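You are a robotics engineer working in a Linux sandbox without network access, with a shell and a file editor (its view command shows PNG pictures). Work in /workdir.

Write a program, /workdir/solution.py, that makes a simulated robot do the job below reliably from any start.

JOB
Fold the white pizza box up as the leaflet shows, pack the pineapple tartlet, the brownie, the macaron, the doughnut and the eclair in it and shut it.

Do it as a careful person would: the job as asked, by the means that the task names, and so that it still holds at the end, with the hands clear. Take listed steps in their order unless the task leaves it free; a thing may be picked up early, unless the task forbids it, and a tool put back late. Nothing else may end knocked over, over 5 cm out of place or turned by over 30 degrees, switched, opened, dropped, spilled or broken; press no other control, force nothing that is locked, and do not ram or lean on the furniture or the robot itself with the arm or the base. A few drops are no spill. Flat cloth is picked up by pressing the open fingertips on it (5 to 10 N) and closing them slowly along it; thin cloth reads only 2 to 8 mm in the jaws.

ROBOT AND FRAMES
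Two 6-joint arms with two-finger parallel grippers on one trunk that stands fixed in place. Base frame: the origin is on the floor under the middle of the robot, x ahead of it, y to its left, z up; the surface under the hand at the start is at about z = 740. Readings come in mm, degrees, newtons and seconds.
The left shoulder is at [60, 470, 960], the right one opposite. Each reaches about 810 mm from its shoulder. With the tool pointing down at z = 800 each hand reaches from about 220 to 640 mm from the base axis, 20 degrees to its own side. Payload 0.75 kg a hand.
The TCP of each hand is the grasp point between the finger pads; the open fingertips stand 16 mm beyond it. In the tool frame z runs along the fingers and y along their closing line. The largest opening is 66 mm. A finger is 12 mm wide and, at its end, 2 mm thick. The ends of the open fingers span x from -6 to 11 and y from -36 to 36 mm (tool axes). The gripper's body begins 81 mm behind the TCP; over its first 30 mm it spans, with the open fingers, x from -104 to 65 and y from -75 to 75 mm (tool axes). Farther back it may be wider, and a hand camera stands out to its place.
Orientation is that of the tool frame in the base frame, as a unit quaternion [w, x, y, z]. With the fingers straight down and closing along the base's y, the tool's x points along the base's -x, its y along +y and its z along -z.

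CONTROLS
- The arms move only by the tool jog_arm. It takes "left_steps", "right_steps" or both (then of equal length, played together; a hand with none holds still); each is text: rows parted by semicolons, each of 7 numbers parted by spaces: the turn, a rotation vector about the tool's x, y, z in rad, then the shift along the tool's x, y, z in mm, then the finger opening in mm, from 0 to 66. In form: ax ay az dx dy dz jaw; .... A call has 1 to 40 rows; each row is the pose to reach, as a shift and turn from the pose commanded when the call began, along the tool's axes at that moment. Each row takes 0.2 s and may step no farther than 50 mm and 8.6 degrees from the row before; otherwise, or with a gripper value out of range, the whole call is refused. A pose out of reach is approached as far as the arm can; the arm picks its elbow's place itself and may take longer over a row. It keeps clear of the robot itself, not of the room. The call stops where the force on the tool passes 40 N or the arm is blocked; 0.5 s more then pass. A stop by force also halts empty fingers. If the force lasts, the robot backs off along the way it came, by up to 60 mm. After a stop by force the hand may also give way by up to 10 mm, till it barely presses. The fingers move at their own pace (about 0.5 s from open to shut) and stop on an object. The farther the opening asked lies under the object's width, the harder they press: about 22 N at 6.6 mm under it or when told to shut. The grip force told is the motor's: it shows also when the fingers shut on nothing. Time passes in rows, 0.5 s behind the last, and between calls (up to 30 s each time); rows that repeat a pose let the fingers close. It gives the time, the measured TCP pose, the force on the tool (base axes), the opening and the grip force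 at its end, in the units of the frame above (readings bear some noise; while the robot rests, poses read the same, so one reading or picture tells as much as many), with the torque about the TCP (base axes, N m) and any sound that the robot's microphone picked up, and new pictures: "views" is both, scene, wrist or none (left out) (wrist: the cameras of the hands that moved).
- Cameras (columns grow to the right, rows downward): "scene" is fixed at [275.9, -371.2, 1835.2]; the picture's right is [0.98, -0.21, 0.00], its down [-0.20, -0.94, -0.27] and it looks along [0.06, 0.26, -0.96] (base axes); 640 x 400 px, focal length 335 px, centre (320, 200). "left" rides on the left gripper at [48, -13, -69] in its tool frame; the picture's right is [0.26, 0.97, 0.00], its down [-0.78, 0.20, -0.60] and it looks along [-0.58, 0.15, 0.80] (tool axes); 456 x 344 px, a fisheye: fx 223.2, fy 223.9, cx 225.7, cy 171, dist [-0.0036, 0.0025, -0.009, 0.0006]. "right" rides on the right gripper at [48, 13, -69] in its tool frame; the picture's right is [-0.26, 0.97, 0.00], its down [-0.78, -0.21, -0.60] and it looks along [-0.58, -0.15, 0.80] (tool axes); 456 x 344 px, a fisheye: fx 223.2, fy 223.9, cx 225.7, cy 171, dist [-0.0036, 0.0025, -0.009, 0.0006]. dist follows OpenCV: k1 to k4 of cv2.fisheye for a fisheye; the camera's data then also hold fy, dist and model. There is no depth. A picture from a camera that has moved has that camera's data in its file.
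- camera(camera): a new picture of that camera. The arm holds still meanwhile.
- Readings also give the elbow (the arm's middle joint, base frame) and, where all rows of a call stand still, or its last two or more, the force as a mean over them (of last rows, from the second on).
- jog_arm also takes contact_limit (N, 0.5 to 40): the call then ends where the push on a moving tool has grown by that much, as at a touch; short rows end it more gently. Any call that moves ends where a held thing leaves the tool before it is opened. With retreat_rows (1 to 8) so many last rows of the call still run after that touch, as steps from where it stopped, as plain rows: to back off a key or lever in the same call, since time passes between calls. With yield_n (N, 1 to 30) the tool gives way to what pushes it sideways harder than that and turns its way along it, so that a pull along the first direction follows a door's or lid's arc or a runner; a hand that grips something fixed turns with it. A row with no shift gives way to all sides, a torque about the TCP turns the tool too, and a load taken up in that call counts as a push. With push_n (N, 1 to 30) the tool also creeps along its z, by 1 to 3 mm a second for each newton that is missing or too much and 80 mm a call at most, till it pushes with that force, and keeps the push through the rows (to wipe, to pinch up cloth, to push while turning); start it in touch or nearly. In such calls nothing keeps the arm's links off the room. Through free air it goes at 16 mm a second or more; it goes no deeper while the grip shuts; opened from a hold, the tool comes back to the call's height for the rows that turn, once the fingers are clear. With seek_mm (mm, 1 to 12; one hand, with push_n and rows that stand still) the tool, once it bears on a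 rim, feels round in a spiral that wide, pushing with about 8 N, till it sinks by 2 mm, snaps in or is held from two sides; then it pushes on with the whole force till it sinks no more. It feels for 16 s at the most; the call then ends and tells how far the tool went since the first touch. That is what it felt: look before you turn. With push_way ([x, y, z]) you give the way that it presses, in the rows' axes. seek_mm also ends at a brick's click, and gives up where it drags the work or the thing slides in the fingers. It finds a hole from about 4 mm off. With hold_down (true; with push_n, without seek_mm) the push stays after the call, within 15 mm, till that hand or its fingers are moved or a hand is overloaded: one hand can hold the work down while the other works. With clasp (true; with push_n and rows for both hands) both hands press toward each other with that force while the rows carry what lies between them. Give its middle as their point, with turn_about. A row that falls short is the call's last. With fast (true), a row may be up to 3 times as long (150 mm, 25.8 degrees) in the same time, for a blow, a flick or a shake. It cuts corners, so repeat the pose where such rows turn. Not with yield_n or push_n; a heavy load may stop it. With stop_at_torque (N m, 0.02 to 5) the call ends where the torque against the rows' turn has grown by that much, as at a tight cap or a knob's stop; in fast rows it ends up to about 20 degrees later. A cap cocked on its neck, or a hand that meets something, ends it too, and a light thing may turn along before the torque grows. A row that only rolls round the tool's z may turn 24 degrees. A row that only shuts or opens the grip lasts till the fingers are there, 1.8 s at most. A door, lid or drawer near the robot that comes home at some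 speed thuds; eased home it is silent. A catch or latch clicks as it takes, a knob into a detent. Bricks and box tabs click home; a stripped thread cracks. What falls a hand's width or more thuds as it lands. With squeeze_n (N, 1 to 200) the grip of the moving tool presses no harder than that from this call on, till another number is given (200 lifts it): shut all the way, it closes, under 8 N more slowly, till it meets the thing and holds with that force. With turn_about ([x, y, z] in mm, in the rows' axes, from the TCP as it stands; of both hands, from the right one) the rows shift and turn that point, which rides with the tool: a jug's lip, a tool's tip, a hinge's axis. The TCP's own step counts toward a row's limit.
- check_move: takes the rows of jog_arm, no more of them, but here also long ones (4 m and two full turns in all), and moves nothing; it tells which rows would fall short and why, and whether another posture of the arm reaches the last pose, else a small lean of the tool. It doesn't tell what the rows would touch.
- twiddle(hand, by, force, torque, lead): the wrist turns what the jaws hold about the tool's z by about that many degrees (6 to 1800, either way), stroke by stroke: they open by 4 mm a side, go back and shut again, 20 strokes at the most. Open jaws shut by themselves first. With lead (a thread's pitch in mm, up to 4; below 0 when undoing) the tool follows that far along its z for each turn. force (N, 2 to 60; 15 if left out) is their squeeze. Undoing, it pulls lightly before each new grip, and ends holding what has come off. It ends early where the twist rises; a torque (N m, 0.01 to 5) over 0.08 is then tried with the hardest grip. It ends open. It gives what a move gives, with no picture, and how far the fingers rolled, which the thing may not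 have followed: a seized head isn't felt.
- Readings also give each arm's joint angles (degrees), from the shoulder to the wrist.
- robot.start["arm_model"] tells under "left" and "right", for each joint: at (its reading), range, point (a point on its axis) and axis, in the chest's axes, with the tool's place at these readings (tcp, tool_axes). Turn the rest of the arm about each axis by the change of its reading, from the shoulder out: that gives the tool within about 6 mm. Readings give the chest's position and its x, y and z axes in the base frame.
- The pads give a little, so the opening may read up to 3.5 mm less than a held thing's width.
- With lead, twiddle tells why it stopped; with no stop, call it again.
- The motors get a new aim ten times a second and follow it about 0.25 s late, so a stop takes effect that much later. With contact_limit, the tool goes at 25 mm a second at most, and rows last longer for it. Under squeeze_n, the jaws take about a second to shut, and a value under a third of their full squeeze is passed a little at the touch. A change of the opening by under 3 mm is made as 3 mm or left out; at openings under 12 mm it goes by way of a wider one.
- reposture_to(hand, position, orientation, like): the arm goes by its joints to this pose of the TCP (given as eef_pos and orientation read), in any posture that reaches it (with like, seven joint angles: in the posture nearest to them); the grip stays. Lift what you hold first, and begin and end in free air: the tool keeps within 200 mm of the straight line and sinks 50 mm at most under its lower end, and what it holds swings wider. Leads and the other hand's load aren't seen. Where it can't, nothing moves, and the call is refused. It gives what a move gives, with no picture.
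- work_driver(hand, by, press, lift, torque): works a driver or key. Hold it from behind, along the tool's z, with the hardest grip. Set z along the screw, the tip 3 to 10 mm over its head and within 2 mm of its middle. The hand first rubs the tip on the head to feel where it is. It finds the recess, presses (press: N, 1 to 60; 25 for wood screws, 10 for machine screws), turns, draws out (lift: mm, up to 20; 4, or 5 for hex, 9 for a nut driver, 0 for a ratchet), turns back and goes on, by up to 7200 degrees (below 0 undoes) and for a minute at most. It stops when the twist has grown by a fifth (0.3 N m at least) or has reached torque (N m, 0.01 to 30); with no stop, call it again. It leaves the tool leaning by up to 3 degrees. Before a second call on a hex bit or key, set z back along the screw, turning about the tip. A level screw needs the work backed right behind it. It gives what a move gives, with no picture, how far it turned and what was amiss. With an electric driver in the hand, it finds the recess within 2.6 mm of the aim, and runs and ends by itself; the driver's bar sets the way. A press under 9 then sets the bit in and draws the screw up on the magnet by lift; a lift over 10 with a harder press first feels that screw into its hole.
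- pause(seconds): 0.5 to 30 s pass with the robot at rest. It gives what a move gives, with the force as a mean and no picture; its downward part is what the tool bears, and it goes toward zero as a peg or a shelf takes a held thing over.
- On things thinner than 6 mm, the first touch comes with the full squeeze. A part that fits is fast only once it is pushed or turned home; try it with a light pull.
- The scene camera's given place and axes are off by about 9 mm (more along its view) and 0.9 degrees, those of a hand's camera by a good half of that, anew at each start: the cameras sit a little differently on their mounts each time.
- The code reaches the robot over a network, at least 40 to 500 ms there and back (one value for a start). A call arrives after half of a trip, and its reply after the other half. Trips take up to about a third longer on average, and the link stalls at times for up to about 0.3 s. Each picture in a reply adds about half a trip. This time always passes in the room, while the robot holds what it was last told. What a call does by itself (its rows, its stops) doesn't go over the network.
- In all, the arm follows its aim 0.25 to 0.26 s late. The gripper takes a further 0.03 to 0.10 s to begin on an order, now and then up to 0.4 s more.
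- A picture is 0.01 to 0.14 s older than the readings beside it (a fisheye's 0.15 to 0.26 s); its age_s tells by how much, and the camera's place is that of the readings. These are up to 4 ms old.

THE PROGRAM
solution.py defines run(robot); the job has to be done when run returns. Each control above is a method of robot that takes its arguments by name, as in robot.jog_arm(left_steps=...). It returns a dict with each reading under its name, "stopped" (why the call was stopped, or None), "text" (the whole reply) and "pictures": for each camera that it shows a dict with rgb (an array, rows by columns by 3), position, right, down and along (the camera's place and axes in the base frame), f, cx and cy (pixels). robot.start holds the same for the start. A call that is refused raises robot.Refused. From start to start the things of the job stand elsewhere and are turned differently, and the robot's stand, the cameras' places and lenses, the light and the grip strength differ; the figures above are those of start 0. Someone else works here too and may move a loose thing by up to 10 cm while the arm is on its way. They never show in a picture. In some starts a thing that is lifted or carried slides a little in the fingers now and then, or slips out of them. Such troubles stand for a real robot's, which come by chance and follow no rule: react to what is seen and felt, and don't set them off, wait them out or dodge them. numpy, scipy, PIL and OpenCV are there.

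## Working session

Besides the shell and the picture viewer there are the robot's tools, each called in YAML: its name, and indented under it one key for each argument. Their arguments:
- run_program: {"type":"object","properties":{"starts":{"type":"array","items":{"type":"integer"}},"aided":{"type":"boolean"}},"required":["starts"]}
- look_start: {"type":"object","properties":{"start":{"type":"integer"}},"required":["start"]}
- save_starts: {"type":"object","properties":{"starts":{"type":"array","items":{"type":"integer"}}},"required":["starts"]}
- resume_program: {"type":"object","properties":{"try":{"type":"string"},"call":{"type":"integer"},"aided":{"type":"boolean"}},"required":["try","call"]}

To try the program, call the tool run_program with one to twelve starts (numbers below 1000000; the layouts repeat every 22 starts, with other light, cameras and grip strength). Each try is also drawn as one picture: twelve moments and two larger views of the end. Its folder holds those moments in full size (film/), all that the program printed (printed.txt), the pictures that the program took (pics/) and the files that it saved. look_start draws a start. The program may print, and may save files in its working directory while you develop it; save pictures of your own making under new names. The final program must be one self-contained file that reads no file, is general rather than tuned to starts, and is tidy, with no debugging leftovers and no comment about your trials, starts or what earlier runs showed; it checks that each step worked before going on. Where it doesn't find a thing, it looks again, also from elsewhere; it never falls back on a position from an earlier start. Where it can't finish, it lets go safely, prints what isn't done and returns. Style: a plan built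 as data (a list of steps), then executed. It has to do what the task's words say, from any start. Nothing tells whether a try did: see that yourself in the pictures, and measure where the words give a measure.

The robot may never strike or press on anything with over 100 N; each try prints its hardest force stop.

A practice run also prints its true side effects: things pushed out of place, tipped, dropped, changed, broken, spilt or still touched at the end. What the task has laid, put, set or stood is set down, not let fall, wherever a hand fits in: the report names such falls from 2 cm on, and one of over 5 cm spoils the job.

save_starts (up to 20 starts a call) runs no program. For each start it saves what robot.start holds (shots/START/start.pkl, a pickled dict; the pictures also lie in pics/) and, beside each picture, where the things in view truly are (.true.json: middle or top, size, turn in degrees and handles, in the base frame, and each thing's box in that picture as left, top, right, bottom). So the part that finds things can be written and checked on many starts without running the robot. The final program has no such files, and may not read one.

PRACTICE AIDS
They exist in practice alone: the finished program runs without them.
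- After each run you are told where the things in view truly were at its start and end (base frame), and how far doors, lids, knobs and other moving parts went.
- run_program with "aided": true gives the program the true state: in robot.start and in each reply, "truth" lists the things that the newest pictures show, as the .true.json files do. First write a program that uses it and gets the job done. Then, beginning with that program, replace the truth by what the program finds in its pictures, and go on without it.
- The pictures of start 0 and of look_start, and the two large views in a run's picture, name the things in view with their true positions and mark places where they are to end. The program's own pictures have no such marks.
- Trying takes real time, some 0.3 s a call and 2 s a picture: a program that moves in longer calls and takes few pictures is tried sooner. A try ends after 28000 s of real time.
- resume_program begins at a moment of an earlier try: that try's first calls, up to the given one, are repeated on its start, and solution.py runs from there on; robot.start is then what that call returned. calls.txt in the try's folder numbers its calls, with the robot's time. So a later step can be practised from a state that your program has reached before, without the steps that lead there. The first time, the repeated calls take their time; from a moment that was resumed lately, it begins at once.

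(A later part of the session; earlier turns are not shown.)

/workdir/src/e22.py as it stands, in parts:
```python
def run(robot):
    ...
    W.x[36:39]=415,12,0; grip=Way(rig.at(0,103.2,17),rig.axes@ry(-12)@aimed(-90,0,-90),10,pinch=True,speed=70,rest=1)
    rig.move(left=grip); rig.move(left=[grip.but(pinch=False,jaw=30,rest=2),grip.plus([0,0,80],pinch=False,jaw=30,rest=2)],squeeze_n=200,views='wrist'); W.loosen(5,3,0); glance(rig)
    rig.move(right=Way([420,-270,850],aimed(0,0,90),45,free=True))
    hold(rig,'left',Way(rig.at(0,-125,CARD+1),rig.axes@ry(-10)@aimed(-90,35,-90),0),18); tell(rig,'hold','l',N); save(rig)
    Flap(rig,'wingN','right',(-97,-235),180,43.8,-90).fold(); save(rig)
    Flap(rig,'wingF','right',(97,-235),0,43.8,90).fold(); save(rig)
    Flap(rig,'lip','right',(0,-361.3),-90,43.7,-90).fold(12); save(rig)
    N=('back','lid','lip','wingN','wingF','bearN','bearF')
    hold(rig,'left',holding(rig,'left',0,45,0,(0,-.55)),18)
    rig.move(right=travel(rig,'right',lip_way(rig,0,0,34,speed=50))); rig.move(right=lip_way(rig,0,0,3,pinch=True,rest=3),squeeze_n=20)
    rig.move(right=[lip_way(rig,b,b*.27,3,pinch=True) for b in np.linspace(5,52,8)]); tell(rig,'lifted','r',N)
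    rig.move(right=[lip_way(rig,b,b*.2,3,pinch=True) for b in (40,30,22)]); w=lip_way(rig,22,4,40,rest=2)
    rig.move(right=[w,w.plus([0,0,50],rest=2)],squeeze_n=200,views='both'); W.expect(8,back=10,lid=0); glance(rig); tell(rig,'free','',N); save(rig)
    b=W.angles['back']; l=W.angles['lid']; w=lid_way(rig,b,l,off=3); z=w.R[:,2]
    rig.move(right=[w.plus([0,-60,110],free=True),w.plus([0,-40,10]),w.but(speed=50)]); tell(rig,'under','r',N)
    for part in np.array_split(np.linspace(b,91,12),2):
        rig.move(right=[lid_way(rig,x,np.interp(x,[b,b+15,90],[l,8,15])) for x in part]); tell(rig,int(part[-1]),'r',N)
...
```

```bash
cd /workdir && cat src/fit.py src/world.py; cat dry.py; cat src/e3.py src/e19.py
```

```text
from scipy import ndimage
NAMES=list(PANELS)
def _marks():
    """Short pieces of the blank's edges, creases and slots: (panel, middle, half-length vector, outward, kind)."""
    M=[]
    def line(name,a,b,out,kind,step=14.):
        a,b=np.array(a,float),np.array(b,float); n=max(1,int(round(np.linalg.norm(b-a)/step)))
        for k in range(n): M.append((NAMES.index(name),a+(b-a)*(k+.5)/n,(b-a)/n/2,out,kind))
    for name,p in PANELS.items():
        poly=p['poly']
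        for i,(a,b) in enumerate(zip(poly,np.roll(poly,-1,0))):
            out=unit(np.cross(b-a,[0,0,1.])); out=out*np.sign(out@(a-poly.mean(0)))
            if i in p['free']: line(name,a,b,out,0)
            elif i==0 and name not in ('base','top','inner'): line(name,a,b,out,1,20.)
    for s in (-1,1): line('base',(s*39,100,0),(s*74,100,0),np.array([0,1.,0]),2,12.)
    for s in (-1,1):
        line('front',(s*102.5,110,0),(s*102.5,155,0),np.array([1.,0,0]),3); line('back',(s*102.5,-110,0),(s*102.5,-155,0),np.array([1.,0,0]),3)
    M=[m for m in M if not (NAMES[m[0]] in ('inner','front') and 35<abs(m[1][0])<78)]
    for s in (-1,1): line('inner',(s*42,216.1,0),(s*71,216.1,0),np.array([0,1.,0]),0)
    return [np.array(x) for x in zip(*M)]
M_PANEL,M_AT,M_HALF,M_OUT,M_KIND=_marks()
def stacked(F): return np.array([F[n][0] for n in NAMES]),np.array([F[n][1] for n in NAMES])
def hidden(F,eye,P,own=None,grow=1.5,slack=4.):
    """Which of the points P lie behind a panel, seen from eye."""
    out=np.zeros(len(P),bool)
    for k,n in enumerate(NAMES):
        R,t=F[n]; e=R.T@(eye-t); Q=(P-t)@R
        with np.errstate(divide='ignore',invalid='ignore'): s=e[2]/(e[2]-Q[:,2])
        s=np.nan_to_num(s,posinf=9,neginf=9)
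        hit=(s>0)&(s<1)&(np.abs(Q[:,2])>CARD/2+.3)&((1-s)*np.linalg.norm(Q-e,axis=1)>slack)
        X=e+(Q-e)*s[:,None]; poly=PANELS[n]['poly']; c=poly.mean(0)
        for a,b in zip(poly,np.roll(poly,-1,0)):
            m=unit([a[1]-b[1],b[0]-a[0],0]); m=m*np.sign(m@(a-c)); hit&=(X-a)@m<grow
        if own is not None: hit&=own!=k
        out|=hit
    return out
def prepare(cam):
    if hasattr(cam,'lum'): return
    g=cam.rgb.astype(np.float32); cam.lum=cv2.GaussianBlur(np.log(.75*g[...,0]+.25*g[...,2]+8),(0,0),.7)
    v=cv2.GaussianBlur(g.max(2),(0,0),1.); top=np.percentile(v,90)
    dark=cv2.morphologyEx((v<.36*top).astype(np.uint8),cv2.MORPH_OPEN,np.ones((5,5),np.uint8))
    dark[:2]=dark[-2:]=1; dark[:,:2]=dark[:,-2:]=1
    cam.clear=cv2.distanceTransform(1-dark,cv2.DIST_L2,3)
def sample(img,uv):
    uv=uv.astype(np.float32); flat=uv.reshape(uv.shape[0],-1,2)
    return cv2.remap(img,flat[...,0],flat[...,1],cv2.INTER_LINEAR,borderMode=cv2.BORDER_CONSTANT).reshape(uv.shape[:-1])
def match(cam,F,angles,reach,skip=()):
    """For each visible mark the best edges within reach (px) across it. Gives panel, point, pixel, normal, offsets, scores."""
    Rs,ts=stacked(F); R,t=Rs[M_PANEL],ts[M_PANEL]
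    eye=np.einsum('nji,nj->ni',R,cam.p-t)-M_AT; face=np.sign(eye[:,2]); rim=np.sign((eye*M_OUT).sum(1))
    fold=np.array([abs(angles.get(n,0.)) for n in NAMES])[M_PANEL]
    at=M_AT.copy(); at[:,2]=CARD/2*np.where(M_KIND==0,-face*rim,face)
    bent=(M_KIND==1)&(fold>25); at[bent]-=(M_OUT*(face*CARD/2*np.tan(np.radians(np.minimum(fold,90)/2)))[:,None])[bent]
    world=lambda X:np.einsum('nij,nj->ni',R,X)+t
    P=world(at); uv=cam.project(P); half=(cam.project(world(at+M_HALF))-cam.project(world(at-M_HALF)))/2
    size=np.linalg.norm(half,axis=1); nrm=half[:,::-1]*[1,-1]/(size[:,None]+1e-9)
    side=((cam.project(world(at+M_OUT))-uv)*nrm).sum(1); nrm*=np.sign(side)[:,None]
    ok=((P-cam.p)@cam.R[:,2]>15)&(size>1.2)&(sample(cam.clear,uv[:,None])[:,0]>2)&~np.isin(M_PANEL,[NAMES.index(n) for n in skip])
    ok&=np.abs(eye[:,2])>.12*np.linalg.norm(eye,axis=1)
    ok&=(M_KIND!=3)|((fold<5)&(np.where(M_AT[:,0]>0,angles['sideF'],angles['sideN'])<30))
    ok[ok]=~hidden(F,cam.p,P[ok],M_PANEL[ok])
    i=np.flatnonzero(ok)
    if not len(i): return None
    rays=cam.ray(uv[i]+nrm[i]*5); beyond=cam.p+rays*np.clip((TABLE-5-cam.p[2])/np.minimum(rays[:,2],-1e-3),0,2000)[:,None]
    on_card=hidden(F,cam.p,beyond,M_PANEL[i],0,0)
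    pad=7; off=np.arange(-reach-pad,reach+pad+1.)
    grid=uv[i,None,None]+nrm[i,None,None]*off[None,:,None,None]+half[i,None,None]*np.linspace(-.85,.85,7)[None,None,:,None]
    prof=sample(cam.lum,grid).mean(2); free=sample(cam.clear,grid).min(2)
    step=-ndimage.gaussian_filter1d(prof,1.,axis=1,order=1)*3.
    wide=np.clip(np.abs(side[i])*1.6,1.,3.)
    ridge=np.array([ndimage.gaussian_filter1d(p,w,order=2)*w*w*3 for p,w in zip(prof,wide)])
    kind=M_KIND[i]; high=P[i,2]>TABLE+7
    slit=(kind==0)&on_card&~high
    score=np.where(((kind==0)&~on_card&~high)[:,None],step,np.abs(step))
    lines=((kind==1)&~bent[i])|(kind>=2)
    score=np.where(lines[:,None],ridge*np.where(kind==1,3.,.7)[:,None],score)
    score[slit]=0; score[free<3.5]=0
    mid=score[:,pad:-pad]; lo,hi=score[:,pad-1:-pad-1],score[:,pad+1:score.shape[1]-pad+1]
    peak=np.where((mid>=lo)&(mid>hi)&(mid>.035)&(free[:,pad-1:-pad-1]>=3.5)&(free[:,pad+1:score.shape[1]-pad+1]>=3.5),mid,0)
    best=np.argsort(-peak,axis=1)[:,:5]; take=lambda a:np.take_along_axis(a,best,1)
    shift=best-reach+np.clip(.5*(take(lo)-take(hi))/(take(lo)-2*take(mid)+take(hi)-1e-9),-.5,.5)
    keep=~slit&(free[:,pad+reach]>=3.5)
    if not keep.any(): return None
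    return dict(mark=i[keep],panel=M_PANEL[i][keep],P=P[i][keep],uv=uv[i][keep],nrm=nrm[i][keep],shift=shift[keep],
                score=np.minimum(take(peak),.25)[keep]/.25,trust=np.where(kind==1,.5,1.)[keep])
def _carried():
    C=np.zeros((len(NAMES),len(HINGES)))
    for i,n in enumerate(NAMES):
        while n!='base': C[i,HINGES.index(n)]=1; n=PANELS[n]['parent']
    return C
CARRIED=_carried()
def slopes(cam,F,P,nrm,panel):
    """How far the marks move across themselves in the picture, for each number of the camera and of the box."""
    uv=cam.project(P); G=np.array([((cam.project(P+.05*e)-uv)*nrm).sum(1)/.05 for e in np.eye(3)]).T
    about=lambda o:np.cross(P-o,G)*np.pi/180
    hinges=[about(F[n][0]@PANELS[n]['at']+F[n][1])@(F[n][0]@PANELS[n]['axis']) for n in HINGES]
    return np.c_[-G,-about(cam.p)],np.c_[G[:,:2],about(F['base'][1])[:,2],np.array(hinges).T*CARRIED[panel]]
def unpack(cams,y):
    k=6*len(cams); return [moved(c,y[6*j:6*j+3],y[6*j+3:6*j+6]) for j,c in enumerate(cams)],y[k:k+3],dict(zip(HINGES,y[k+3:]))
def gather(cams,y,reach,skip):
    cams,pose,angles=unpack(cams,y); F=frames(pose,angles); ms=[]
    for j,c in enumerate(cams):
        m=match(c,F,angles,reach,skip)
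        if m:
            own,box=slopes(c,F,m['P'],m['nrm'],m['panel']); m['J']=np.zeros((len(own),len(y))); m['J'][:,6*j:6*j+6]=own; m['J'][:,6*len(cams):]=box
            m['cam']=np.full(len(own),j); ms.append(m)
    return {k:np.concatenate([m[k] for m in ms]) for k in ms[0]} if ms else None
def guesses(m,cov,keep=4,beam=120,noise=1.8):
    """Pairs marks with edges one after the other, following the likeliest pairings. Gives a few unlike changes."""
    w,V=np.linalg.eigh(cov); L=V*np.sqrt(np.maximum(w,0)); J=m['J']@L; _,sv,U=np.linalg.svd(J,full_matrices=False); U=U[sv>.3][:14]; J=J@U.T
    D=np.zeros((1,len(U))); P=np.eye(len(U))[None]; gain=np.zeros(1)
    for i in np.random.default_rng(0).permutation(len(J))[:160]:
        Pj=P@J[i]; S=Pj@J[i]+noise**2; e=m['shift'][i]-(D@J[i])[:,None]
        g=np.log(14*m['score'][i]*m['trust'][i]+1e-9)-.5*e*e/S[:,None]-.5*np.log(S/noise**2)[:,None]
        sure=S<(1.6*noise)**2; g=np.c_[g,np.zeros(len(g))]; g[sure[:,None]&(g<g.max(1,keepdims=True))]=-1e9
        total=(gain[:,None]+g).ravel(); best=np.argsort(-total)[:beam]; best=best[total[best]>total[best[0]]-25]
        h,k=np.divmod(best,g.shape[1]); K=Pj[h]/S[h,None]*(k<e.shape[1])[:,None]
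        D=D[h]+K*e[h,np.minimum(k,e.shape[1]-1)][:,None]; P=P[h]-K[:,:,None]*Pj[h][:,None,:]; gain=total[best]
    out=[]
    for d in D:
        if len(out)<keep and all(np.percentile(np.abs(J@(d-o)),90)>4 for o in out): out.append(d)
    return [L@U.T@d for d in out]
def refine(cams,y0,info,y,skip):
    for reach in (8,5,3):
        m=gather(cams,y,reach,skip)
        if not m: return None
        J=m['J']; d=np.zeros(len(y))
        for sigma in np.geomspace(max(reach*.5,1.),max(reach*.2,.8),5):
            like=m['score']*np.exp(-.5*((m['shift']-(J@d)[:,None])/sigma)**2)
            w=like/(like.sum(1,keepdims=True)+.12); m['weight']=w.sum(1); m['seen']=(w*m['shift']).sum(1)/(m['weight']+1e-9)
            W=m['weight']*m['trust']/max(sigma,1.2)**2; H=J.T@(J*W[:,None])+info
            d=np.linalg.solve(H,J.T@(W*m['seen'])-info@(y-y0))
        y=y+d
    m['miss']=m['seen']-J@d
    return dict(y=y,cov=np.linalg.inv(H),marks=m,share=np.average(m['weight'],weights=m['trust']),merit=2*(m['weight']-.3)@m['trust']-.5*(y-y0)@info@(y-y0))
def adjust(cams,y0,cov,skip=()):
    """Fits the cameras' places, the box's pose and its hinges to the pictures, starting from what is expected."""
    info=np.linalg.inv(cov); spread=np.sqrt(np.diag(cov)); starts=[y0]; narrow=np.ones(len(y0)); fits=[]
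    for i in range(len(y0)-len(HINGES),len(y0)):
        if spread[i]>12:
            narrow[i]=9/spread[i]; starts+=[y0+np.eye(len(y0))[i]*d*s for d in np.arange(16,2.5*spread[i],16) for s in (-1,1)]
    near=cov*narrow*narrow[:,None]
    for y in starts:
        m=gather(cams,y,3,skip)
        if not m: continue
        reach=3*np.percentile(np.sqrt(np.einsum('ij,jk,ik->i',m['J'],near,m['J'])),85)
        m=gather(cams,y,int(np.clip(reach,6,60)),skip)
        fits+=[refine(cams,y0,info,y+d,skip) for d in guesses(m,near,4 if len(starts)==1 else 2)]
    return max((f for f in fits if f),key=lambda f:f['merit'],default=None)
def moved(cam,shift,turn):
    c=Cam.__new__(Cam); c.__dict__.update(cam.__dict__); c.p=cam.p+shift; c.R=rotmat(np.radians(turn))@cam.R; return c

def finger_marks(width):
    """Points on the fingers' outline as the hand's camera sees it, with their tangents and a point inside (tool axes)."""
    lines=[((7.89,2.43,15.56),(.206,.423,-1),np.linspace(4,38,8)),((-1.75,.17,15.37),(-.357,.098,-1),np.linspace(4,45,8)),
           ((7.89,.17,15.56),(-9.64,0,-.2),np.linspace(.25,.75,3))]
    out=[]
    for s in (-1,1):
        m=np.array([1,s,1])
        out+=[((np.array(a)+t*np.array(b)+[0,width/2,0])*m,np.array(b)*m,np.array([2,width/2+3,0])*m) for a,b,ts in lines for t in ts]
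    return [np.array(x) for x in zip(*out)]
def nominal_mount(s):
    U,_,V=np.linalg.svd(np.array([[.2564*s,.9665,0],[-.7757,.2061*s,-.5965],[-.5767,.1525*s,.8026]]).T)
    return np.array([48,-12.7*s,-69.3]),U@V
MOUNT={'left':nominal_mount(1),'right':nominal_mount(-1)}
def joint_readings(side,o):
    q=np.delete(o[side+'_joint angles'],2); p,R=fk(side,q); J=jac(side,q)[:3]*np.pi/180
    return q+np.linalg.lstsq(J,np.array(o[side+'_eef_pos'])-p,rcond=None)[0]
class World:
    """What is known of the arms' errors, the cameras' mounts and the box, as a mean and a covariance."""
    PART={'left':slice(0,15),'right':slice(15,30),'scene':slice(30,36)}
    BOX=slice(36,39+len(HINGES))
    def __init__(s):
        arm=[1,.7,.7,2.5,2.5,2.5]+[4,4,3]+[5,5,5,.5,.5,.5]
        s.x=np.zeros(s.BOX.stop); s.P=np.diag(np.array(arm+arm+[7,7,10,.7,.7,.7]+[20,20,5]+[.3]*len(HINGES))**2.)
    @property
    def pose(s): return s.x[36:39].copy()
    @property
    def angles(s): return dict(zip(HINGES,s.x[39:]))
    def spread(s,name): i=39+HINGES.index(name); return np.sqrt(s.P[i,i])
    def reset(s,i,value,spread):
        s.x[i]=value; s.P[i,:]=0; s.P[:,i]=0; s.P[i,i]=spread**2
    def expect(s,spread=10.,**angles):
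        for n,a in angles.items(): s.reset(39+HINGES.index(n),a,spread)
    def loosen(s,mm=3.,deg=1.5,hinges=2.):
        i=np.arange(s.BOX.start,s.BOX.stop); s.P[i,i]+=np.array([mm,mm,deg]+[hinges]*len(HINGES))**2
    def tool(s,side,q,x=None):
        c=(s.x if x is None else x)[s.PART[side]]; p,R=fk(side,q+c[:6]); return p+c[6:9],R
    def solve(s,side,p,R,near=None):
        c=s.x[s.PART[side]]; q=ik(side,p-c[6:9],R,near); return None if q is None else q-c[:6]
    def camera(s,name,cam,q,x):
        c=x[s.PART[name]]
        if name=='scene': return moved(cam,c[:3],c[3:])
        p,R=s.tool(name,q,x); out=moved(cam,0,np.zeros(3)); at,axes=MOUNT[name]
        out.p=p+R@(at+c[9:12]); out.R=R@rotmat(np.radians(c[12:]))@axes
        return out
    def see_fingers(s,side,cam,width):
        own=moved(cam,0,np.zeros(3)); own.p,own.R=MOUNT[side]
        i=np.arange(len(s.x))[s.PART[side]][9:]; P,T,S=finger_marks(width); grey=cam.rgb.astype(np.float32).mean(2)
        m=s.x[i].copy(); info=np.linalg.inv(s.P[np.ix_(i,i)]); at=lambda m:moved(own,m[:3],m[3:]).project
        for reach in (22,10,4,2):
            uv=at(m)(P); n=(at(m)(P+.1*T)-uv)[:,::-1]*[1,-1]; n/=np.linalg.norm(n,axis=1)[:,None]
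            n*=np.sign(((uv-at(m)(S))*n).sum(1))[:,None]
            off=np.arange(-reach-4,reach+4.01,.25); prof=sample(grey,uv[:,None]+n[:,None]*off[None,:,None])
            rise=ndimage.gaussian_filter1d(prof,3,axis=1,order=1)[:,16:-16]*(prof[:,4:-28]<.45*np.percentile(grey,90))
            r=off[16:-16][rise.argmax(1)]; J=np.array([((at(m+.02*e)(P)-uv)*n).sum(1)/.02 for e in np.eye(6)]).T; d=np.zeros(6)
            for sigma in np.geomspace(reach,max(reach/5,.5),5):
                w=(rise.max(1)>2)/(1+((r-J@d)/sigma)**2)**2; H=J.T@(J*w[:,None])/max(sigma,1.)**2+info
                d=np.linalg.solve(H,J.T@(w*r)/max(sigma,1.)**2-info@(m-s.x[i]))
            m+=d
        if w.mean()>.5: s.condition(np.eye(len(s.x))[i],s.P[np.ix_(i,i)],m-s.x[i],np.linalg.inv(H))
        return w.mean()
    def condition(s,A,S,change,C):
        K=s.P@A.T@np.linalg.inv(S); s.x=s.x+K@change; s.P=s.P-K@(S-C)@K.T; s.P=(s.P+s.P.T)/2
    def see(s,shots,skip=(),least=.5):
        """shots: (camera's name, Cam, joint readings). Brings the knowledge in line with the pictures."""
        for n,c,q in shots: prepare(c)
        cams=[s.camera(n,c,q,s.x) for n,c,q in shots]; k=6*len(cams)
        A=np.zeros((k+3+len(HINGES),len(s.x))); A[k:,s.BOX]=np.eye(3+len(HINGES))
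        for j,(n,c,q) in enumerate(shots):
            for i in np.arange(len(s.x))[s.PART[n]]:
                y=s.x.copy(); y[i]+=.05; d=s.camera(n,c,q,y)
                A[6*j:6*j+6,i]=np.r_[d.p-cams[j].p,np.degrees(rotvec(d.R@cams[j].R.T))]/.05
        S=A@s.P@A.T+np.diag(np.r_[np.tile([.6]*3+[.15]*3,len(cams)),np.full(3+len(HINGES),.01)]**2)
        y0=np.r_[np.zeros(k),s.x[s.BOX]]
        fit=adjust(cams,y0,S,skip)
        if fit: fit['cams']=unpack(cams,fit['y'])[0]
        if fit and fit['share']>least: s.condition(A,S,fit['y']-y0,fit['cov'])
        return fit
"""Runs solution.py on ideal arms without pictures and prints the least gaps."""
import sys,pickle,numpy as np,os,traceback
os.makedirs('/tmp/dry',exist_ok=True); os.chdir('/tmp/dry')
g={'__name__':'dry'}; exec(compile(open('/workdir/solution.py').read(),'solution.py','exec'),g)
globals().update({k:v for k,v in g.items() if not k.startswith('__')})
LIMIT=float(sys.argv[1]) if len(sys.argv)>1 else 12
class Dry:
    class Refused(Exception): pass
    def __init__(s): s.start=pickle.load(open('/workdir/shots/10/start.pkl','rb')); s.t=0; s.rig=None; s.calls=0; s.pics=0
    def reply(s):
        o=dict(s.start,t=s.t,stopped=None,text='',pictures={})
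        for k,a in s.rig.arm.items():
            o[k+'_joint angles']=list(np.insert(a.goal,2,0)); o[k+'_eef_pos']=list(fk(k,a.goal)[0]); o[k+'_width']=max(a.jaw,0)
        return o
    def jog_arm(s,views='none',**kw):
        s.calls+=1; n=max(len(kw[k].split(';')) for k in kw if k.endswith('_steps')); s.t+=n*.2+.8; s.pics+=views!='none'; return s.reply()
    def camera(s,camera): return dict(s.reply(),pictures={camera:s.start['pictures'][camera]})
    def __getattr__(s,k): return lambda **kw:s.reply()
robot=Dry(); _init=Rig.__init__
def init(s,r): _init(s,r); robot.rig=s
Rig.__init__=init
_resumed=g['resumed']
def resumed2(r,run,call):
    import glob
    rig=Rig(Counted(r,call)); restore(rig,pickle.load(open(glob.glob(f'/workdir/runs/{run:03d}_*')[0]+f'/st{call}.pkl','rb'))); rig.got(r.reply()); return rig
g['resumed']=resumed2
for n in ('tell','save','cheat'): g[n]=lambda *a,**k:None
def glance(rig,*a,**k):
    W=rig.world; i=np.arange(W.BOX.start,W.BOX.stop); W.P[i,:]=0; W.P[:,i]=0; W.P[i,i]=1; return dict(share=1.)
g['glance']=glance
_rows=Arm.rows; log={}
def rows(s,steps): log[s.side]=steps; return _rows(s,steps)
Arm.rows=rows
_jog=Dry.jog_arm
def jog(s,**kw):
    rig=s.rig; W=rig.world; worst={}; n=max(len(v) for v in log.values())
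    box=box_solids(W.pose,{**W.angles,**getattr(rig,'assumed',{})})
    for i in list(range(0,n,2))+[n-1]:
        S={k:arm_solids(W,k,*((log[k][i][0],log[k][i][2]) if k in log else (a.goal,a.jaw))) for k,a in rig.arm.items()}
        def note(key,d,what):
            if d<LIMIT and (key not in worst or d<worst[key][0]): worst[key]=(round(float(d)),what,f'{i}/{n}')
        for k in log:
            aim=arm_solids(W,k,log[k][i][1],log[k][i][2])
            d,a,b=gap(aim,PLATFORM,30); note(k+' platform-18',d-18 if a is not None else 99,a is not None and PARTS[a])
            note(k+' table',min((x.points@R.T+t)[:,2].min() for x,R,t in S[k][2:])-TABLE,'')
            d,a,b=gap(S[k][2:],box,LIMIT); note(k+' body',d,a is not None and PARTS[a+2]+'/'+NAMES[b])
            if len(sys.argv)>2:
                for j,nm in enumerate(NAMES):
                    d,a,b=gap(S[k][:2],box[j:j+1],4)
                    if a is not None: note(k+' '+nm,d,PARTS[a])
            q=ik(k,*fk(k,log[k][i][1]),log[k][i][1]); note(k+' q3aim-16',q[2]-16 if q is not None else -99,''); note(k+' q5aim',min(q[4]-5,126-q[4]+8) if q is not None else -99,'')
        d,a,b=gap(S['left'],S['right'],LIMIT+15); note('hands-15',d-15,a is not None and PARTS[a]+'/'+PARTS[b])
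    f=[x for x in traceback.extract_stack() if x.filename=='solution.py' and x.name not in ('move','call')]
    if worst: print(s.calls,f[-1].name,f[-1].lineno,*[f'| {k} {v[0]} {v[1]} {v[2]}' for k,v in worst.items()])
    log.clear(); return _jog(s,**kw)
Dry.jog_arm=jog
g['run'](robot); print('time',round(robot.t),'calls',robot.calls,'pics',robot.pics)
def run(robot):
    rig=Rig(robot); W=rig.world; L,R=rig.arm['left'],rig.arm['right']
    T=true_state(robot.start); print(T); W.x[36:39]=T['pose'][0],T['pose'][1],T['pose'][3]
    for k in ('left','right'):
        print(W.see_fingers(k,Cam(robot.start['pictures'][k]),rig.arm[k].width),W.x[W.PART[k]])
    for k in rig.arm: rig.sync(k)
    c=np.r_[W.pose[:2],0]
    looks=[((-70,190,850),-50,25,0,66,(-70,-260,850),40,10,0,66),
           ((30,160,830),-60,30,80,40,(40,-170,830),60,25,-80,40),
           ((-60,130,820),-40,10,-30,66,(-60,-190,820),50,5,20,66)]
    for a,h,t,r,j,a2,h2,t2,r2,j2 in looks:
        o=rig.move(views='wrist',left=Way(c+a,aimed(h,t,r),j,free=True,rest=2),right=Way(c+a2,aimed(h2,t2,r2),j2,free=True,rest=2))
        for k in rig.arm:
            cam=Cam(o['pictures'][k]); a=rig.arm[k]; f=W.see_fingers(k,cam,a.width)
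            cams,ms=W.see([(k,cam,a.q)],(24,14,8,4,3)); print(k,f,len(ms[0]['weight']),ms[0]['weight'].mean(),W.x[W.PART[k]],W.pose)
    print(np.sqrt(np.diag(W.P)))
    say(rig); print(o.keys()); save(rig,'s1'); print(os.getcwd(),os.listdir('.'),os.path.exists('/workdir/dev.py'))
def run(robot):
    rig=resumed(robot,37,62); W=rig.world; W.expect(3,sideN=69); N=('front','top','inner','fearN','fearF','sideN','sideF')
    rig.move(right=[rig.arm['right'].way().plus([0,0,70]),Way([480,-230,860],aimed(0,0,90),45,free=True)])
    hold(rig,'left',holding(rig,'left',0,80,-60,(.2,-.45)))
    for n in ('sideF','sideN'): set_side(rig,n,-80); save(rig,n)
    for n in ('bearN','bearF'): fold_ear(rig,n,'right',170,1); save(rig,n)
    let_go(rig,'left'); rig.move(left=Way([330,130,860],aimed(-90,20,-90),0,free=True))
    spot=holding(rig,'right',0,-45,90,(0,.5)); hold(rig,'right',spot); slide_box(rig,'right',spot,np.array([403,-84.]))
    for n in 'NF': fold_ear(rig,'fear'+n,'left',170,1); right_side(rig,'side'+n,'left',88); save(rig,n)
    pinch_lift(rig,'left',(22,164.4),90,48.7,0,30,tilt=-14,roll=90,first=True); W.loosen(4,1,0); W.expect(3,inner=6); glance(rig); tell(rig,'lifted','l',N); save(rig)
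    W.expect(2,inner=true_state(rig.last).get('inner',5.5)); way=preroll_way(rig); w=way(W.angles['inner'],off=3); z=w.R[:,2]
    rig.move(left=travel(rig,'left',w.plus(-z*22)))
    hold(rig,'right',Way(rig.at(-5,128,CARD+1.5),rig.axes@aimed(90,45,90),0),18); tell(rig,'hold','r',N)
    rig.move(left=w.but(speed=40)); tell(rig,'under','l',N)
    for part in np.array_split(np.linspace(W.angles['inner'],144,21),3):
        ways=[way(x,push=2,speed=60) for x in part]; ways[-1].rest=10*(part[-1]>140); rig.move(left=ways); tell(rig,int(part[-1]),'l',N)
    rig.move(left=[way(x,off=o) for x,o in ((120,0),(95,1),(70,4))]+[way(66,off=4).plus(-z*30,rest=2)],views='wrist')
    W.loosen(3,1,0); W.expect(5,top=33,inner=35); glance(rig); tell(rig,'rolled','',N); save(rig)
    roll=W.angles['top']+W.angles['inner']
    hold(rig,'right',holding(rig,'right',0,-45,90,(0,.5)),20)
    rig.move(left=travel(rig,'left',corner_way(rig,0,roll,35,off=10).plus([0,0,3]))+[corner_way(rig,0,roll,35,speed=40)]); tell(rig,'corner','l',N)
    rig.move(left=[corner_way(rig,th,roll,np.interp(th,[5,40],[35,50]),speed=50) for th in (3,6,10,15,20,30,40)]); tell(rig,40,'l',N)
    rig.move(left=[front_way(rig,th,roll,40,50,speed=50) for th in (50,60,70,80,87)],views='wrist'); tell(rig,87,'l',N); save(rig)
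    if true_state(rig.last).get('front',80)<70: return
    for part in ([75,90],[105],[120],[135],[150],[165],[180]):
        rig.move(left=[roll_way(rig,np.interp(x,[100,170],[87,90]),x,speed=40) for x in part],views='wrist' if part[-1] in (135,180) else 'none'); tell(rig,part[-1],'l',N)
    save(rig)
    rig.move(left=rig.arm['left'].way().but(pinch=True,rest=4),squeeze_n=200); tell(rig,'pinch','l',N)
    rig.move(left=rig.arm['left'].way().but(pinch=False,jaw=40,rest=3),views='wrist'); tell(rig,'open','l',N); save(rig)
```

```bash
cd /workdir && for opt in "90,tilt=-12,most=42" "90,tilt=12,most=42" "-90,tilt=0,most=50" "-90,tilt=10,most=45"; do echo "== $opt"; sed -i "s/Flap(rig,'wingF','right',(97,-235),0,43.8,[^)]*)/Flap(rig,'wingF','right',(97,-235),0,43.8,$opt)/" src/e22.py; ./build.sh common.py fold.py front.py flap.py e22.py && python dry.py 8 2>&1 | tail -32 | cut -c1-220; done
```

```text
== 90,tilt=-12,most=42
42 fold 735 | hands-15 3 rail/camera 6/16
Traceback (most recent call last):
  File "/workdir/dry.py", line 57, in <module>
    g['run'](robot); print('time',round(robot.t),'calls',robot.calls,'pics',robot.pics)
    ~~~~~~~~^^^^^^^
  File "solution.py", line 776, in run
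    Flap(rig,'wingF','right',(97,-235),0,43.8,90,tilt=-12,most=42).fold(); save(rig)
    ~~~~~~~~~~~~~~~~~~~~~~~~~~~~~~~~~~~~~~~~~~~~~~~~~~~~~~~~~~~~~~~~~~~^^
  File "solution.py", line 738, in fold
    try: s.stroke()
         ~~~~~~~~^^
  File "solution.py", line 718, in stroke
    move([pin(x,arm.width-1,10,pinch=True) for x in leans]); tell(rig,leans[-1],s.side[0],(s.name,))
    ~~~~^^^^^^^^^^^^^^^^^^^^^^^^^^^^^^^^^^^^^^^^^^^^^^^^^^^
  File "solution.py", line 713, in <lambda>
    rig,arm,angle=s.rig,s.rig.arm[s.side],s.angle; move=lambda path,**kw:rig.move(**{s.side:path},**kw)
                                                                         ~~~~~~~~^^^^^^^^^^^^^^^^^^^^^^
  File "solution.py", line 423, in move
    n=max(s.arm[k].count(*now[k],nxt[k]) for k in paths); rest=max(w.rest for w in nxt.values())
  File "solution.py", line 423, in <genexpr>
    n=max(s.arm[k].count(*now[k],nxt[k]) for k in paths); rest=max(w.rest for w in nxt.values())
          ~~~~~~~~~~~~~~^^^^^^^^^^^^^^^^
  File "solution.py", line 394, in count
    poses=[fk(s.side,q) for q in [qa]+[x[0] for x in s.leg(a,qa,b,n)]]
                                                     ~~~~~^^^^^^^^^^
  File "solution.py", line 386, in leg
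    w=blend(a,b,k/n); q=qa+(qb-qa)*k/n if b.free else s.joints(w,q)
                                                      ~~~~~~~~^^^^^
  File "solution.py", line 373, in joints
    if q is None or q[2]<27 or q[4]<12 or np.any(q<LIM[:,0]+2) or np.any(q>LIM[:,1]-2): raise Trouble(f'{s.side} hand cannot reach {np.round(w.at)} {q}')
                                                                                        ^^^^^^^^^^^^^^^^^^^^^^^^^^^^^^^^^^^^^^^^^^^^^^^^^^^^^^^^^^^^^^^^^
dry.Trouble: right hand cannot reach [ 503. -223.  744.] [ 39.5  40.5  96.  -54.8  39.3 180.5]
== 90,tilt=12,most=42
24 let_go 636 | hands-15 8 rail/mount 8/14
Traceback (most recent call last):
  File "/workdir/dry.py", line 57, in <module>
    g['run'](robot); print('time',round(robot.t),'calls',robot.calls,'pics',robot.pics)
    ~~~~~~~~^^^^^^^
  File "solution.py", line 776, in run
    Flap(rig,'wingF','right',(97,-235),0,43.8,90,tilt=12,most=42).fold(); save(rig)
    ~~~~~~~~~~~~~~~~~~~~~~~~~~~~~~~~~~~~~~~~~~~~~~~~~~~~~~~~~~~~~~~~~~^^
  File "solution.py", line 738, in fold
    try: s.stroke()
         ~~~~~~~~^^
  File "solution.py", line 718, in stroke
    move([pin(x,arm.width-1,10,pinch=True) for x in leans]); tell(rig,leans[-1],s.side[0],(s.name,))
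    ~~~~^^^^^^^^^^^^^^^^^^^^^^^^^^^^^^^^^^^^^^^^^^^^^^^^^^^
  File "solution.py", line 713, in <lambda>
    rig,arm,angle=s.rig,s.rig.arm[s.side],s.angle; move=lambda path,**kw:rig.move(**{s.side:path},**kw)
                                                                         ~~~~~~~~^^^^^^^^^^^^^^^^^^^^^^
  File "solution.py", line 423, in move
    n=max(s.arm[k].count(*now[k],nxt[k]) for k in paths); rest=max(w.rest for w in nxt.values())
  File "solution.py", line 423, in <genexpr>
    n=max(s.arm[k].count(*now[k],nxt[k]) for k in paths); rest=max(w.rest for w in nxt.values())
          ~~~~~~~~~~~~~~^^^^^^^^^^^^^^^^
  File "solution.py", line 394, in count
    poses=[fk(s.side,q) for q in [qa]+[x[0] for x in s.leg(a,qa,b,n)]]
                                                     ~~~~~^^^^^^^^^^
  File "solution.py", line 386, in leg
    w=blend(a,b,k/n); q=qa+(qb-qa)*k/n if b.free else s.joints(w,q)
                                                      ~~~~~~~~^^^^^
  File "solution.py", line 373, in joints
    if q is None or q[2]<27 or q[4]<12 or np.any(q<LIM[:,0]+2) or np.any(q>LIM[:,1]-2): raise Trouble(f'{s.side} hand cannot reach {np.round(w.at)} {q}')
                                                                                        ^^^^^^^^^^^^^^^^^^^^^^^^^^^^^^^^^^^^^^^^^^^^^^^^^^^^^^^^^^^^^^^^^
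dry.Trouble: right hand cannot reach [ 503. -223.  744.] [ 27.8  35.3 104.5 -10.8  10.8 129.5]
== -90,tilt=0,most=50
22 run 766 | hands-15 8 rail/mount 4/5
23 run 767 | hands-15 8 rail/mount 3/4
24 let_go 636 | hands-15 8 rail/mount 8/14
42 fold 735 | hands-15 7 rail/rail 10/34
45 <lambda> 713 | hands-15 -7 rail/mount 17/18
46 <lambda> 713 | hands-15 -6 rail/mount 0/17
49 <lambda> 713 | hands-15 -25 rail/mount 12/15
50 <lambda> 713 | hands-15 -26 rail/mount 6/18
52 <lambda> 729 | hands-15 -1 rail/mount 12/13
53 <lambda> 729 | hands-15 -1 rail/mount 0/13
67 hold 634 | left body 0 camera/top 28/29
77 let_go 636 | left body 0 camera/top 8/13
time 316 calls 99 pics 27
== -90,tilt=10,most=45
46 <lambda> 713 | hands-15 -2 rail/mount 0/17
Traceback (most recent call last):
  File "/workdir/dry.py", line 57, in <module>
    g['run'](robot); print('time',round(robot.t),'calls',robot.calls,'pics',robot.pics)
    ~~~~~~~~^^^^^^^
  File "solution.py", line 776, in run
    Flap(rig,'wingF','right',(97,-235),0,43.8,-90,tilt=10,most=45).fold(); save(rig)
    ~~~~~~~~~~~~~~~~~~~~~~~~~~~~~~~~~~~~~~~~~~~~~~~~~~~~~~~~~~~~~~~~~~~^^
  File "solution.py", line 738, in fold
    try: s.stroke()
         ~~~~~~~~^^
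  File "solution.py", line 718, in stroke
    move([pin(x,arm.width-1,10,pinch=True) for x in leans]); tell(rig,leans[-1],s.side[0],(s.name,))
    ~~~~^^^^^^^^^^^^^^^^^^^^^^^^^^^^^^^^^^^^^^^^^^^^^^^^^^^
  File "solution.py", line 713, in <lambda>
    rig,arm,angle=s.rig,s.rig.arm[s.side],s.angle; move=lambda path,**kw:rig.move(**{s.side:path},**kw)
                                                                         ~~~~~~~~^^^^^^^^^^^^^^^^^^^^^^
  File "solution.py", line 423, in move
    n=max(s.arm[k].count(*now[k],nxt[k]) for k in paths); rest=max(w.rest for w in nxt.values())
  File "solution.py", line 423, in <genexpr>
    n=max(s.arm[k].count(*now[k],nxt[k]) for k in paths); rest=max(w.rest for w in nxt.values())
          ~~~~~~~~~~~~~~^^^^^^^^^^^^^^^^
  File "solution.py", line 394, in count
    poses=[fk(s.side,q) for q in [qa]+[x[0] for x in s.leg(a,qa,b,n)]]
                                                     ~~~~~^^^^^^^^^^
  File "solution.py", line 386, in leg
    w=blend(a,b,k/n); q=qa+(qb-qa)*k/n if b.free else s.joints(w,q)
                                                      ~~~~~~~~^^^^^
  File "solution.py", line 373, in joints
    if q is None or q[2]<27 or q[4]<12 or np.any(q<LIM[:,0]+2) or np.any(q>LIM[:,1]-2): raise Trouble(f'{s.side} hand cannot reach {np.round(w.at)} {q}')
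                                                                                        ^^^^^^^^^^^^^^^^^^^^^^^^^^^^^^^^^^^^^^^^^^^^^^^^^^^^^^^^^^^^^^^^^
dry.Trouble: right hand cannot reach [ 503. -223.  744.] [ 30.1  35.3 104.8 -33.9  11.3 -26.2]
```

```bash
cd /workdir && sed -i "s/Flap(rig,'wingF','right',(97,-235),0,43.8,[^)]*)/Flap(rig,'wingF','right',(97,-295),0,43.8,-90,most=45)/; s/holding(rig,'left',0,45,0,(0,-.55))/holding(rig,'left',0,30,-90,(0,-.3))/" src/e22.py; ./build.sh common.py fold.py front.py flap.py e22.py && python dry.py 8 2>&1 | tail -32 | cut -c1-220; python dry.py 6 f 2>&1 | cut -c1-200 | tail -75
```

```text
22 run 766 | hands-15 8 rail/mount 4/5
23 run 767 | hands-15 8 rail/mount 3/4
24 let_go 636 | hands-15 8 rail/mount 8/14
67 hold 634 | left body 5 camera/front 35/36
77 let_go 636 | left body 5 camera/front 8/13
time 319 calls 99 pics 27
1 fold_ear 649 | left fearF -5 finger+ 6/14
2 fold_ear 650 | left sideF -1 finger+ 16/17 | left fearF 0 finger+ 16/17
4 right_side 669 | left sideF -4 finger+ 8/9 | left fearF -3 finger+ 8/9
7 pinch_lift 678 | left front -1 finger- 12/13 | left top 1 finger- 12/13
8 pinch_lift 679 | left front -1 finger- 5/6 | left top 1 finger- 5/6 | left inner 0 finger+ 5/6
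9 pinch_lift 682 | left front -1 finger- 10/11 | left top 0 finger- 10/11 | left inner -1 finger+ 4/11
10 pinch_lift 682 | left front -1 finger- 7/8 | left top 0 finger- 0/8
11 pinch_lift 683 | left front -1 finger- 8/17 | left top 0 finger- 0/17
12 run 753 | right base -1 finger+ 3/4
13 run 755 | left inner 1 finger+ 14/16
14 run 757 | left inner 0 finger+ 0/12
17 run 762 | left inner 0 finger- 7/8
18 run 764 | left inner -11 finger+ 14/19
23 run 767 | left front 2 finger+ 0/4
24 let_go 636 | right base -1 finger+ 8/14
25 run 770 | left front 0 finger+ 0/5 | left inner 0 finger- 0/5
26 run 772 | left front -6 finger+ 6/9 | left top -7 finger+ 6/9 | left inner -2 finger+ 6/9
29 hold 634 | left back -1 finger+ 23/24
31 <lambda> 713 | right lid 0 finger+ 11/12
32 <lambda> 713 | right lid 0 finger+ 5/6 | right wingN 0 finger- 5/6
33 <lambda> 713 | right lid 0 finger+ 17/18 | right wingN -1 finger- 4/18
34 <lambda> 713 | right lid 0 finger+ 8/17
35 <lambda> 713 | right lid 0 finger+ 11/12
36 <lambda> 713 | right lid 0 finger+ 5/6 | right wingN 0 finger- 2/6
37 <lambda> 713 | right lid 0 finger+ 14/15 | right wingN -2 finger- 2/15
38 <lambda> 713 | right lid 0 finger+ 8/18
39 <lambda> 729 | right wingN -2 finger- 8/16
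40 <lambda> 729 | right lid 3 finger- 12/13
41 <lambda> 729 | right lid 4 finger- 0/13
43 <lambda> 713 | right lid 0 finger+ 11/12
44 <lambda> 713 | right lid 0 finger+ 5/6 | right wingF 0 finger- 5/6
45 <lambda> 713 | right lid 0 finger+ 17/18 | right wingF -1 finger- 4/18
46 <lambda> 713 | right lid 0 finger+ 8/17
47 <lambda> 713 | right lid 0 finger+ 11/12
48 <lambda> 713 | right lid 0 finger+ 5/6 | right wingF 0 finger- 2/6
49 <lambda> 713 | right lid 0 finger+ 14/15 | right wingF -2 finger- 2/15
50 <lambda> 713 | right lid 0 finger+ 8/17
51 <lambda> 729 | right wingF -2 finger- 8/16
52 <lambda> 729 | right lid 3 finger- 12/13
53 <lambda> 729 | right lid 4 finger- 0/13
55 <lambda> 713 | right lid 0 finger+ 11/12
56 <lambda> 713 | right lid 0 finger+ 5/6 | right lip 0 finger- 5/6
57 <lambda> 713 | right lid 0 finger+ 17/18 | right lip -1 finger- 4/18
58 <lambda> 713 | right lid 0 finger+ 8/17
59 <lambda> 713 | right lid 0 finger+ 11/12
60 <lambda> 713 | right lid 0 finger+ 5/6 | right lip 0 finger- 2/6
61 <lambda> 713 | right lid 0 finger+ 14/15 | right lip -2 finger- 2/15
62 <lambda> 713 | right lid 0 finger+ 8/18
63 <lambda> 729 | right lip -2 finger- 8/16
64 <lambda> 729 | right lid 3 finger- 39/40
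65 <lambda> 729 | right lid 3 finger- 27/28
66 <lambda> 729 | right lid 4 finger- 0/13
67 hold 634 | left body 5 camera/front 35/36 | left base 0 finger+ 35/36
69 run 780 | right lip -3 finger+ 2/5
70 run 781 | right lip -2 finger+ 0/16
73 run 785 | right lid 2 finger+ 22/23 | right lip 2 finger+ 22/23
74 run 787 | right lid 0 finger+ 0/11 | right lip -1 finger+ 2/11
77 let_go 636 | left body 5 camera/front 8/13 | left base 0 finger+ 8/13
79 run 789 | left front 0 finger+ 0/4 | left top -1 finger- 3/4 | left inner -3 finger- 0/4
81 run 791 | left front 2 finger- 12/13
time 319 calls 99 pics 27
```

resume_program:
  try: "047_start10"
  call: 102
  aided: true

```text
start 10: the program ran to its end; ended at 348 s after 24 calls; force stops 0; side effects: sweets box is still touched; sweets box front is still touched; sweets box inner is still touched; picture: runs/050_start10/film.png
truly, at the start (base frame, mm): white pizza box middle [426.0, -47.0, 741.0], turned 176.0 degrees; pineapple tartlet middle [353.0, 271.0, 756.0], turned -76.0 degrees; white pizza box inside top [426.0, -49.0, 743.0], turned 176.0 degrees; brownie middle [329.0, 370.0, 755.0], turned -64.0 degrees; macaron middle [433.0, 284.0, 756.0], turned -76.0 degrees; doughnut middle [508.0, 310.0, 754.0], turned -76.0 degrees; eclair middle [449.0, 397.0, 755.0], turned -68.0 degrees; white pizza box right side middle [299.0, -37.0, 741.0], turned to 0.0 degrees (shut 90.0, open 0.0); white pizza box right front ear middle [310.0, 95.0, 741.0], turned to -0.0 degrees (shut 90.0, open 0.0); white pizza box front wall middle [436.0, 85.0, 741.0], turned to -0.0 degrees (shut 90.0, open 0.0); white pizza box wall top middle [439.0, 113.0, 741.0], turned to -0.0 degrees (shut 90.0, open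 0.0); white pizza box right back ear middle [289.0, -169.0, 741.0], turned to 0.0 degrees (shut 90.0, open 0.0); white pizza box inner wall middle [441.0, 142.0, 741.0], turned to 0.0 degrees (shut 90.0, open 0.0); baking tray middle [417.0, 338.0, 746.0], turned -76.0 degrees; white pizza box back wall middle [416.0, -179.0, 741.0], turned to -0.0 degrees (shut 90.0, open 0.0); white pizza box left side middle [553.0, -57.0, 741.0], turned to 0.0 degrees (shut 90.0, open 0.0)
truly, at the end (base frame, mm): white pizza box middle [400.0, -86.0, 741.0], turned -178.0 degrees; pineapple tartlet middle [353.0, 271.0, 756.0], turned -76.0 degrees; white pizza box inside top [401.0, -87.0, 743.0], turned -178.0 degrees; brownie middle [329.0, 370.0, 755.0], turned -64.0 degrees; macaron middle [433.0, 284.0, 756.0], turned -76.0 degrees; doughnut middle [508.0, 310.0, 754.0], turned -76.0 degrees; eclair middle [449.0, 397.0, 755.0], turned -68.0 degrees; white pizza box wall top middle [398.0, 19.0, 792.0], turned to 94.2 degrees (shut 90.0, open 0.0); white pizza box inner wall middle [398.0, 0.0, 772.0], turned to 50.3 degrees (shut 90.0, open 0.0); white pizza box front wall middle [397.0, 22.0, 767.0], turned to 88.3 degrees (shut 90.0, open 0.0); white pizza box back wall middle [404.0, -218.0, 741.0], turned to 0.1 degrees (shut 90.0, open 0.0); white pizza box right back ear middle [331.0, -190.0, 766.0], turned to 92.0 degrees (shut 90.0, open 0.0); white pizza box left back ear middle [476.0, -186.0, 766.0], turned to 91.5 degrees (shut 90.0, open 0.0); white pizza box right side middle [300.0, -89.0, 767.0], turned to 91.5 degrees (shut 90.0, open 0.0); white pizza box left side middle [501.0, -83.0, 767.0], turned to 91.5 degrees (shut 90.0, open 0.0); white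 pizza box lid middle [408.0, -345.0, 742.0], turned to -0.1 degrees (shut 90.0, open 0.0)
truly, parts that move: white pizza box right side turns from 90 (shut) to 0 (open) degrees: 0 at the start, 0 to 92 on the way, 91.5 at the end; white pizza box right front ear turns from 90 (shut) to 0 (open) degrees: -0 at the start, -0 to 92.7 on the way, 89.6 at the end; white pizza box front wall turns from 90 (shut) to 0 (open) degrees: -0 at the start, -0.2 to 90.6 on the way, 88.3 at the end; white pizza box wall top turns from 90 (shut) to 0 (open) degrees: -0 at the start, -0 to 97.7 on the way, 94.2 at the end; white pizza box right back ear turns from 90 (shut) to 0 (open) degrees: 0 at the start, 0 to 92 on the way, 92 at the end; white pizza box inner wall turns from 90 (shut) to 0 (open) degrees: 0 at the start, 0 to 61 on the way, 50.3 at the end; white pizza box back wall turns from 90 (shut) to 0 (open) degrees: -0 at the start, -0 to 0.1 on the way, 0.1 at the end; white pizza box left side turns from 90 (shut) to 0 (open) degrees: 0 at the start, 0 to 92 on the way, 91.5 at the end
, 0]
left t300 P400,-84,2 fearF=88 sideF=81
top t302 |l 109,90,40 off 2,2,1 w0/0 g26 F 18,-12,-8 P400,-84,2 sideF=92
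off t304 P400,-84,2 sideF=92
saved 108 
seen [404.  -86.    1.7] sideN=88~3(92.0) sideF=87~3(91.9) (22, 0.77) [400.0, -84.0, 741.0, 2.0, 0]
pinch t312 |l 19,159,3 off -3,3,1 w53/56 g9 F -11,17,24 P400,-84,2 sideN=92 bearN=92 sideF=92 fearF=88 bearF=92
11.0 t315 |l 19,158,3 off -3,2,0 w52/52 g10 F -8,21,20 P400,-85,2 top=6 inner=9 sideN=92 bearN=92 sideF=92 fearF=88 bearF=92
30.0 t317 |l 19,157,4 off -3,1,0 w52/52 g10 F -10,24,20 P400,-85,2 top=12 inner=24 sideN=92 bearN=92 sideF=92 fearF=88 bearF=92
seen [403.1 -86.8   1.7] sideN=88~3(92.0) sideF=87~3(91.9) (19, 0.85) [400.0, -85.0, 741.0, 2.0, 0]
lifted t321 |l 22,156,36 off 0,-1,4 w66/66 g0 F 10,-11,-5 P400,-85,2 front=-0 top=1 inner=5 fearN=93 fearF=88 sideN=92 sideF=92
saved 114 
under t326 |l -2,213,0 off -2,1,1 w34/34 g1 F -10,10,10 P400,-85,2 front=-0 top=1 inner=5 fearN=93 fearF=88 sideN=92 sideF=92
44.0 t329 |l 2,159,69 off 2,3,2 w34/34 g1 F -1,4,-6 P400,-85,2 front=45 top=8 inner=15 fearN=93 fearF=88 sideN=92 sideF=92
88.0 t332 |l 0,99,83 off 0,3,0 w34/34 g0 F -10,11,2 P400,-85,2 front=90 top=6 inner=13 fearN=93 fearF=90 sideN=92 sideF=92
rest t334 |l 0,197,88 off 0,0,1 w34/34 g0 F 9,-8,-6 P400,-85,2 front=42 top=1 inner=8 fearF=88 sideN=92 sideF=92
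seen [404.  -86.6   1.8] inner=7~4(8.2) (59, 0.8) [400.0, -85.0, 741.0, 2.0, 0]
saved 119 
ready t336 |l -1,175,64 off -1,0,0 w50/49 g0 F -7,5,6 P400,-85,2 front=42 top=1 inner=8 fearF=88 sideN=92 sideF=92
(88, 100, 3) t341 |l 3,68,61 off 3,0,7 w48/47 g1 F -9,11,6 |r -2,-43,6 off -1,0,2 w0/0 g26 F 2,3,25 P400,-85,2 front=91 top=60 inner=22 fearN=93 fearF=92 sideN=92
(89, 140, 1) t342 |l 3,76,43 off 3,-1,13 w30/30 g10 F -11,17,12 |r -2,-43,5 off -1,-1,2 w0/0 g26 F 4,4,24 P400,-85,2 front=90 top=68 inner=52 fearN=93 fearF=90 sideN=92
(90, 170, 0) t344 |l 6,90,36 off 6,-2,16 w16/14 g13 F 6,-8,6 |r -2,-44,5 off 0,-2,2 w0/0 g25 F 1,0,26 P400,-86,2 front=90 top=98 inner=59 fearN=92 fearF=92 sideN=92
(90, 180, 0) t344 |l 6,90,36 off 6,-7,18 w15/8 g33 F 7,-9,5 |r -2,-44,6 off 0,-2,2 w0/0 g26 F 2,0,28 P400,-86,2 front=90 top=97 inner=61 fearN=91 fearF=91 sideN=92
pinch t346 |l 6,98,35 off 6,-5,19 w15/10 g33 F -11,19,18 |r -2,-44,6 off 0,-2,2 w0/0 g26 F 3,1,26 P400,-86,2 front=90 top=98 inner=61 fearN=91 fearF=90 sideN=92
open t348 |l 5,97,36 off 5,-6,20 w22/22 g1 F -4,5,0 P400,-86,2 front=88 top=94 inner=50 fearN=90 fearF=90 sideN=92
saved 126
```

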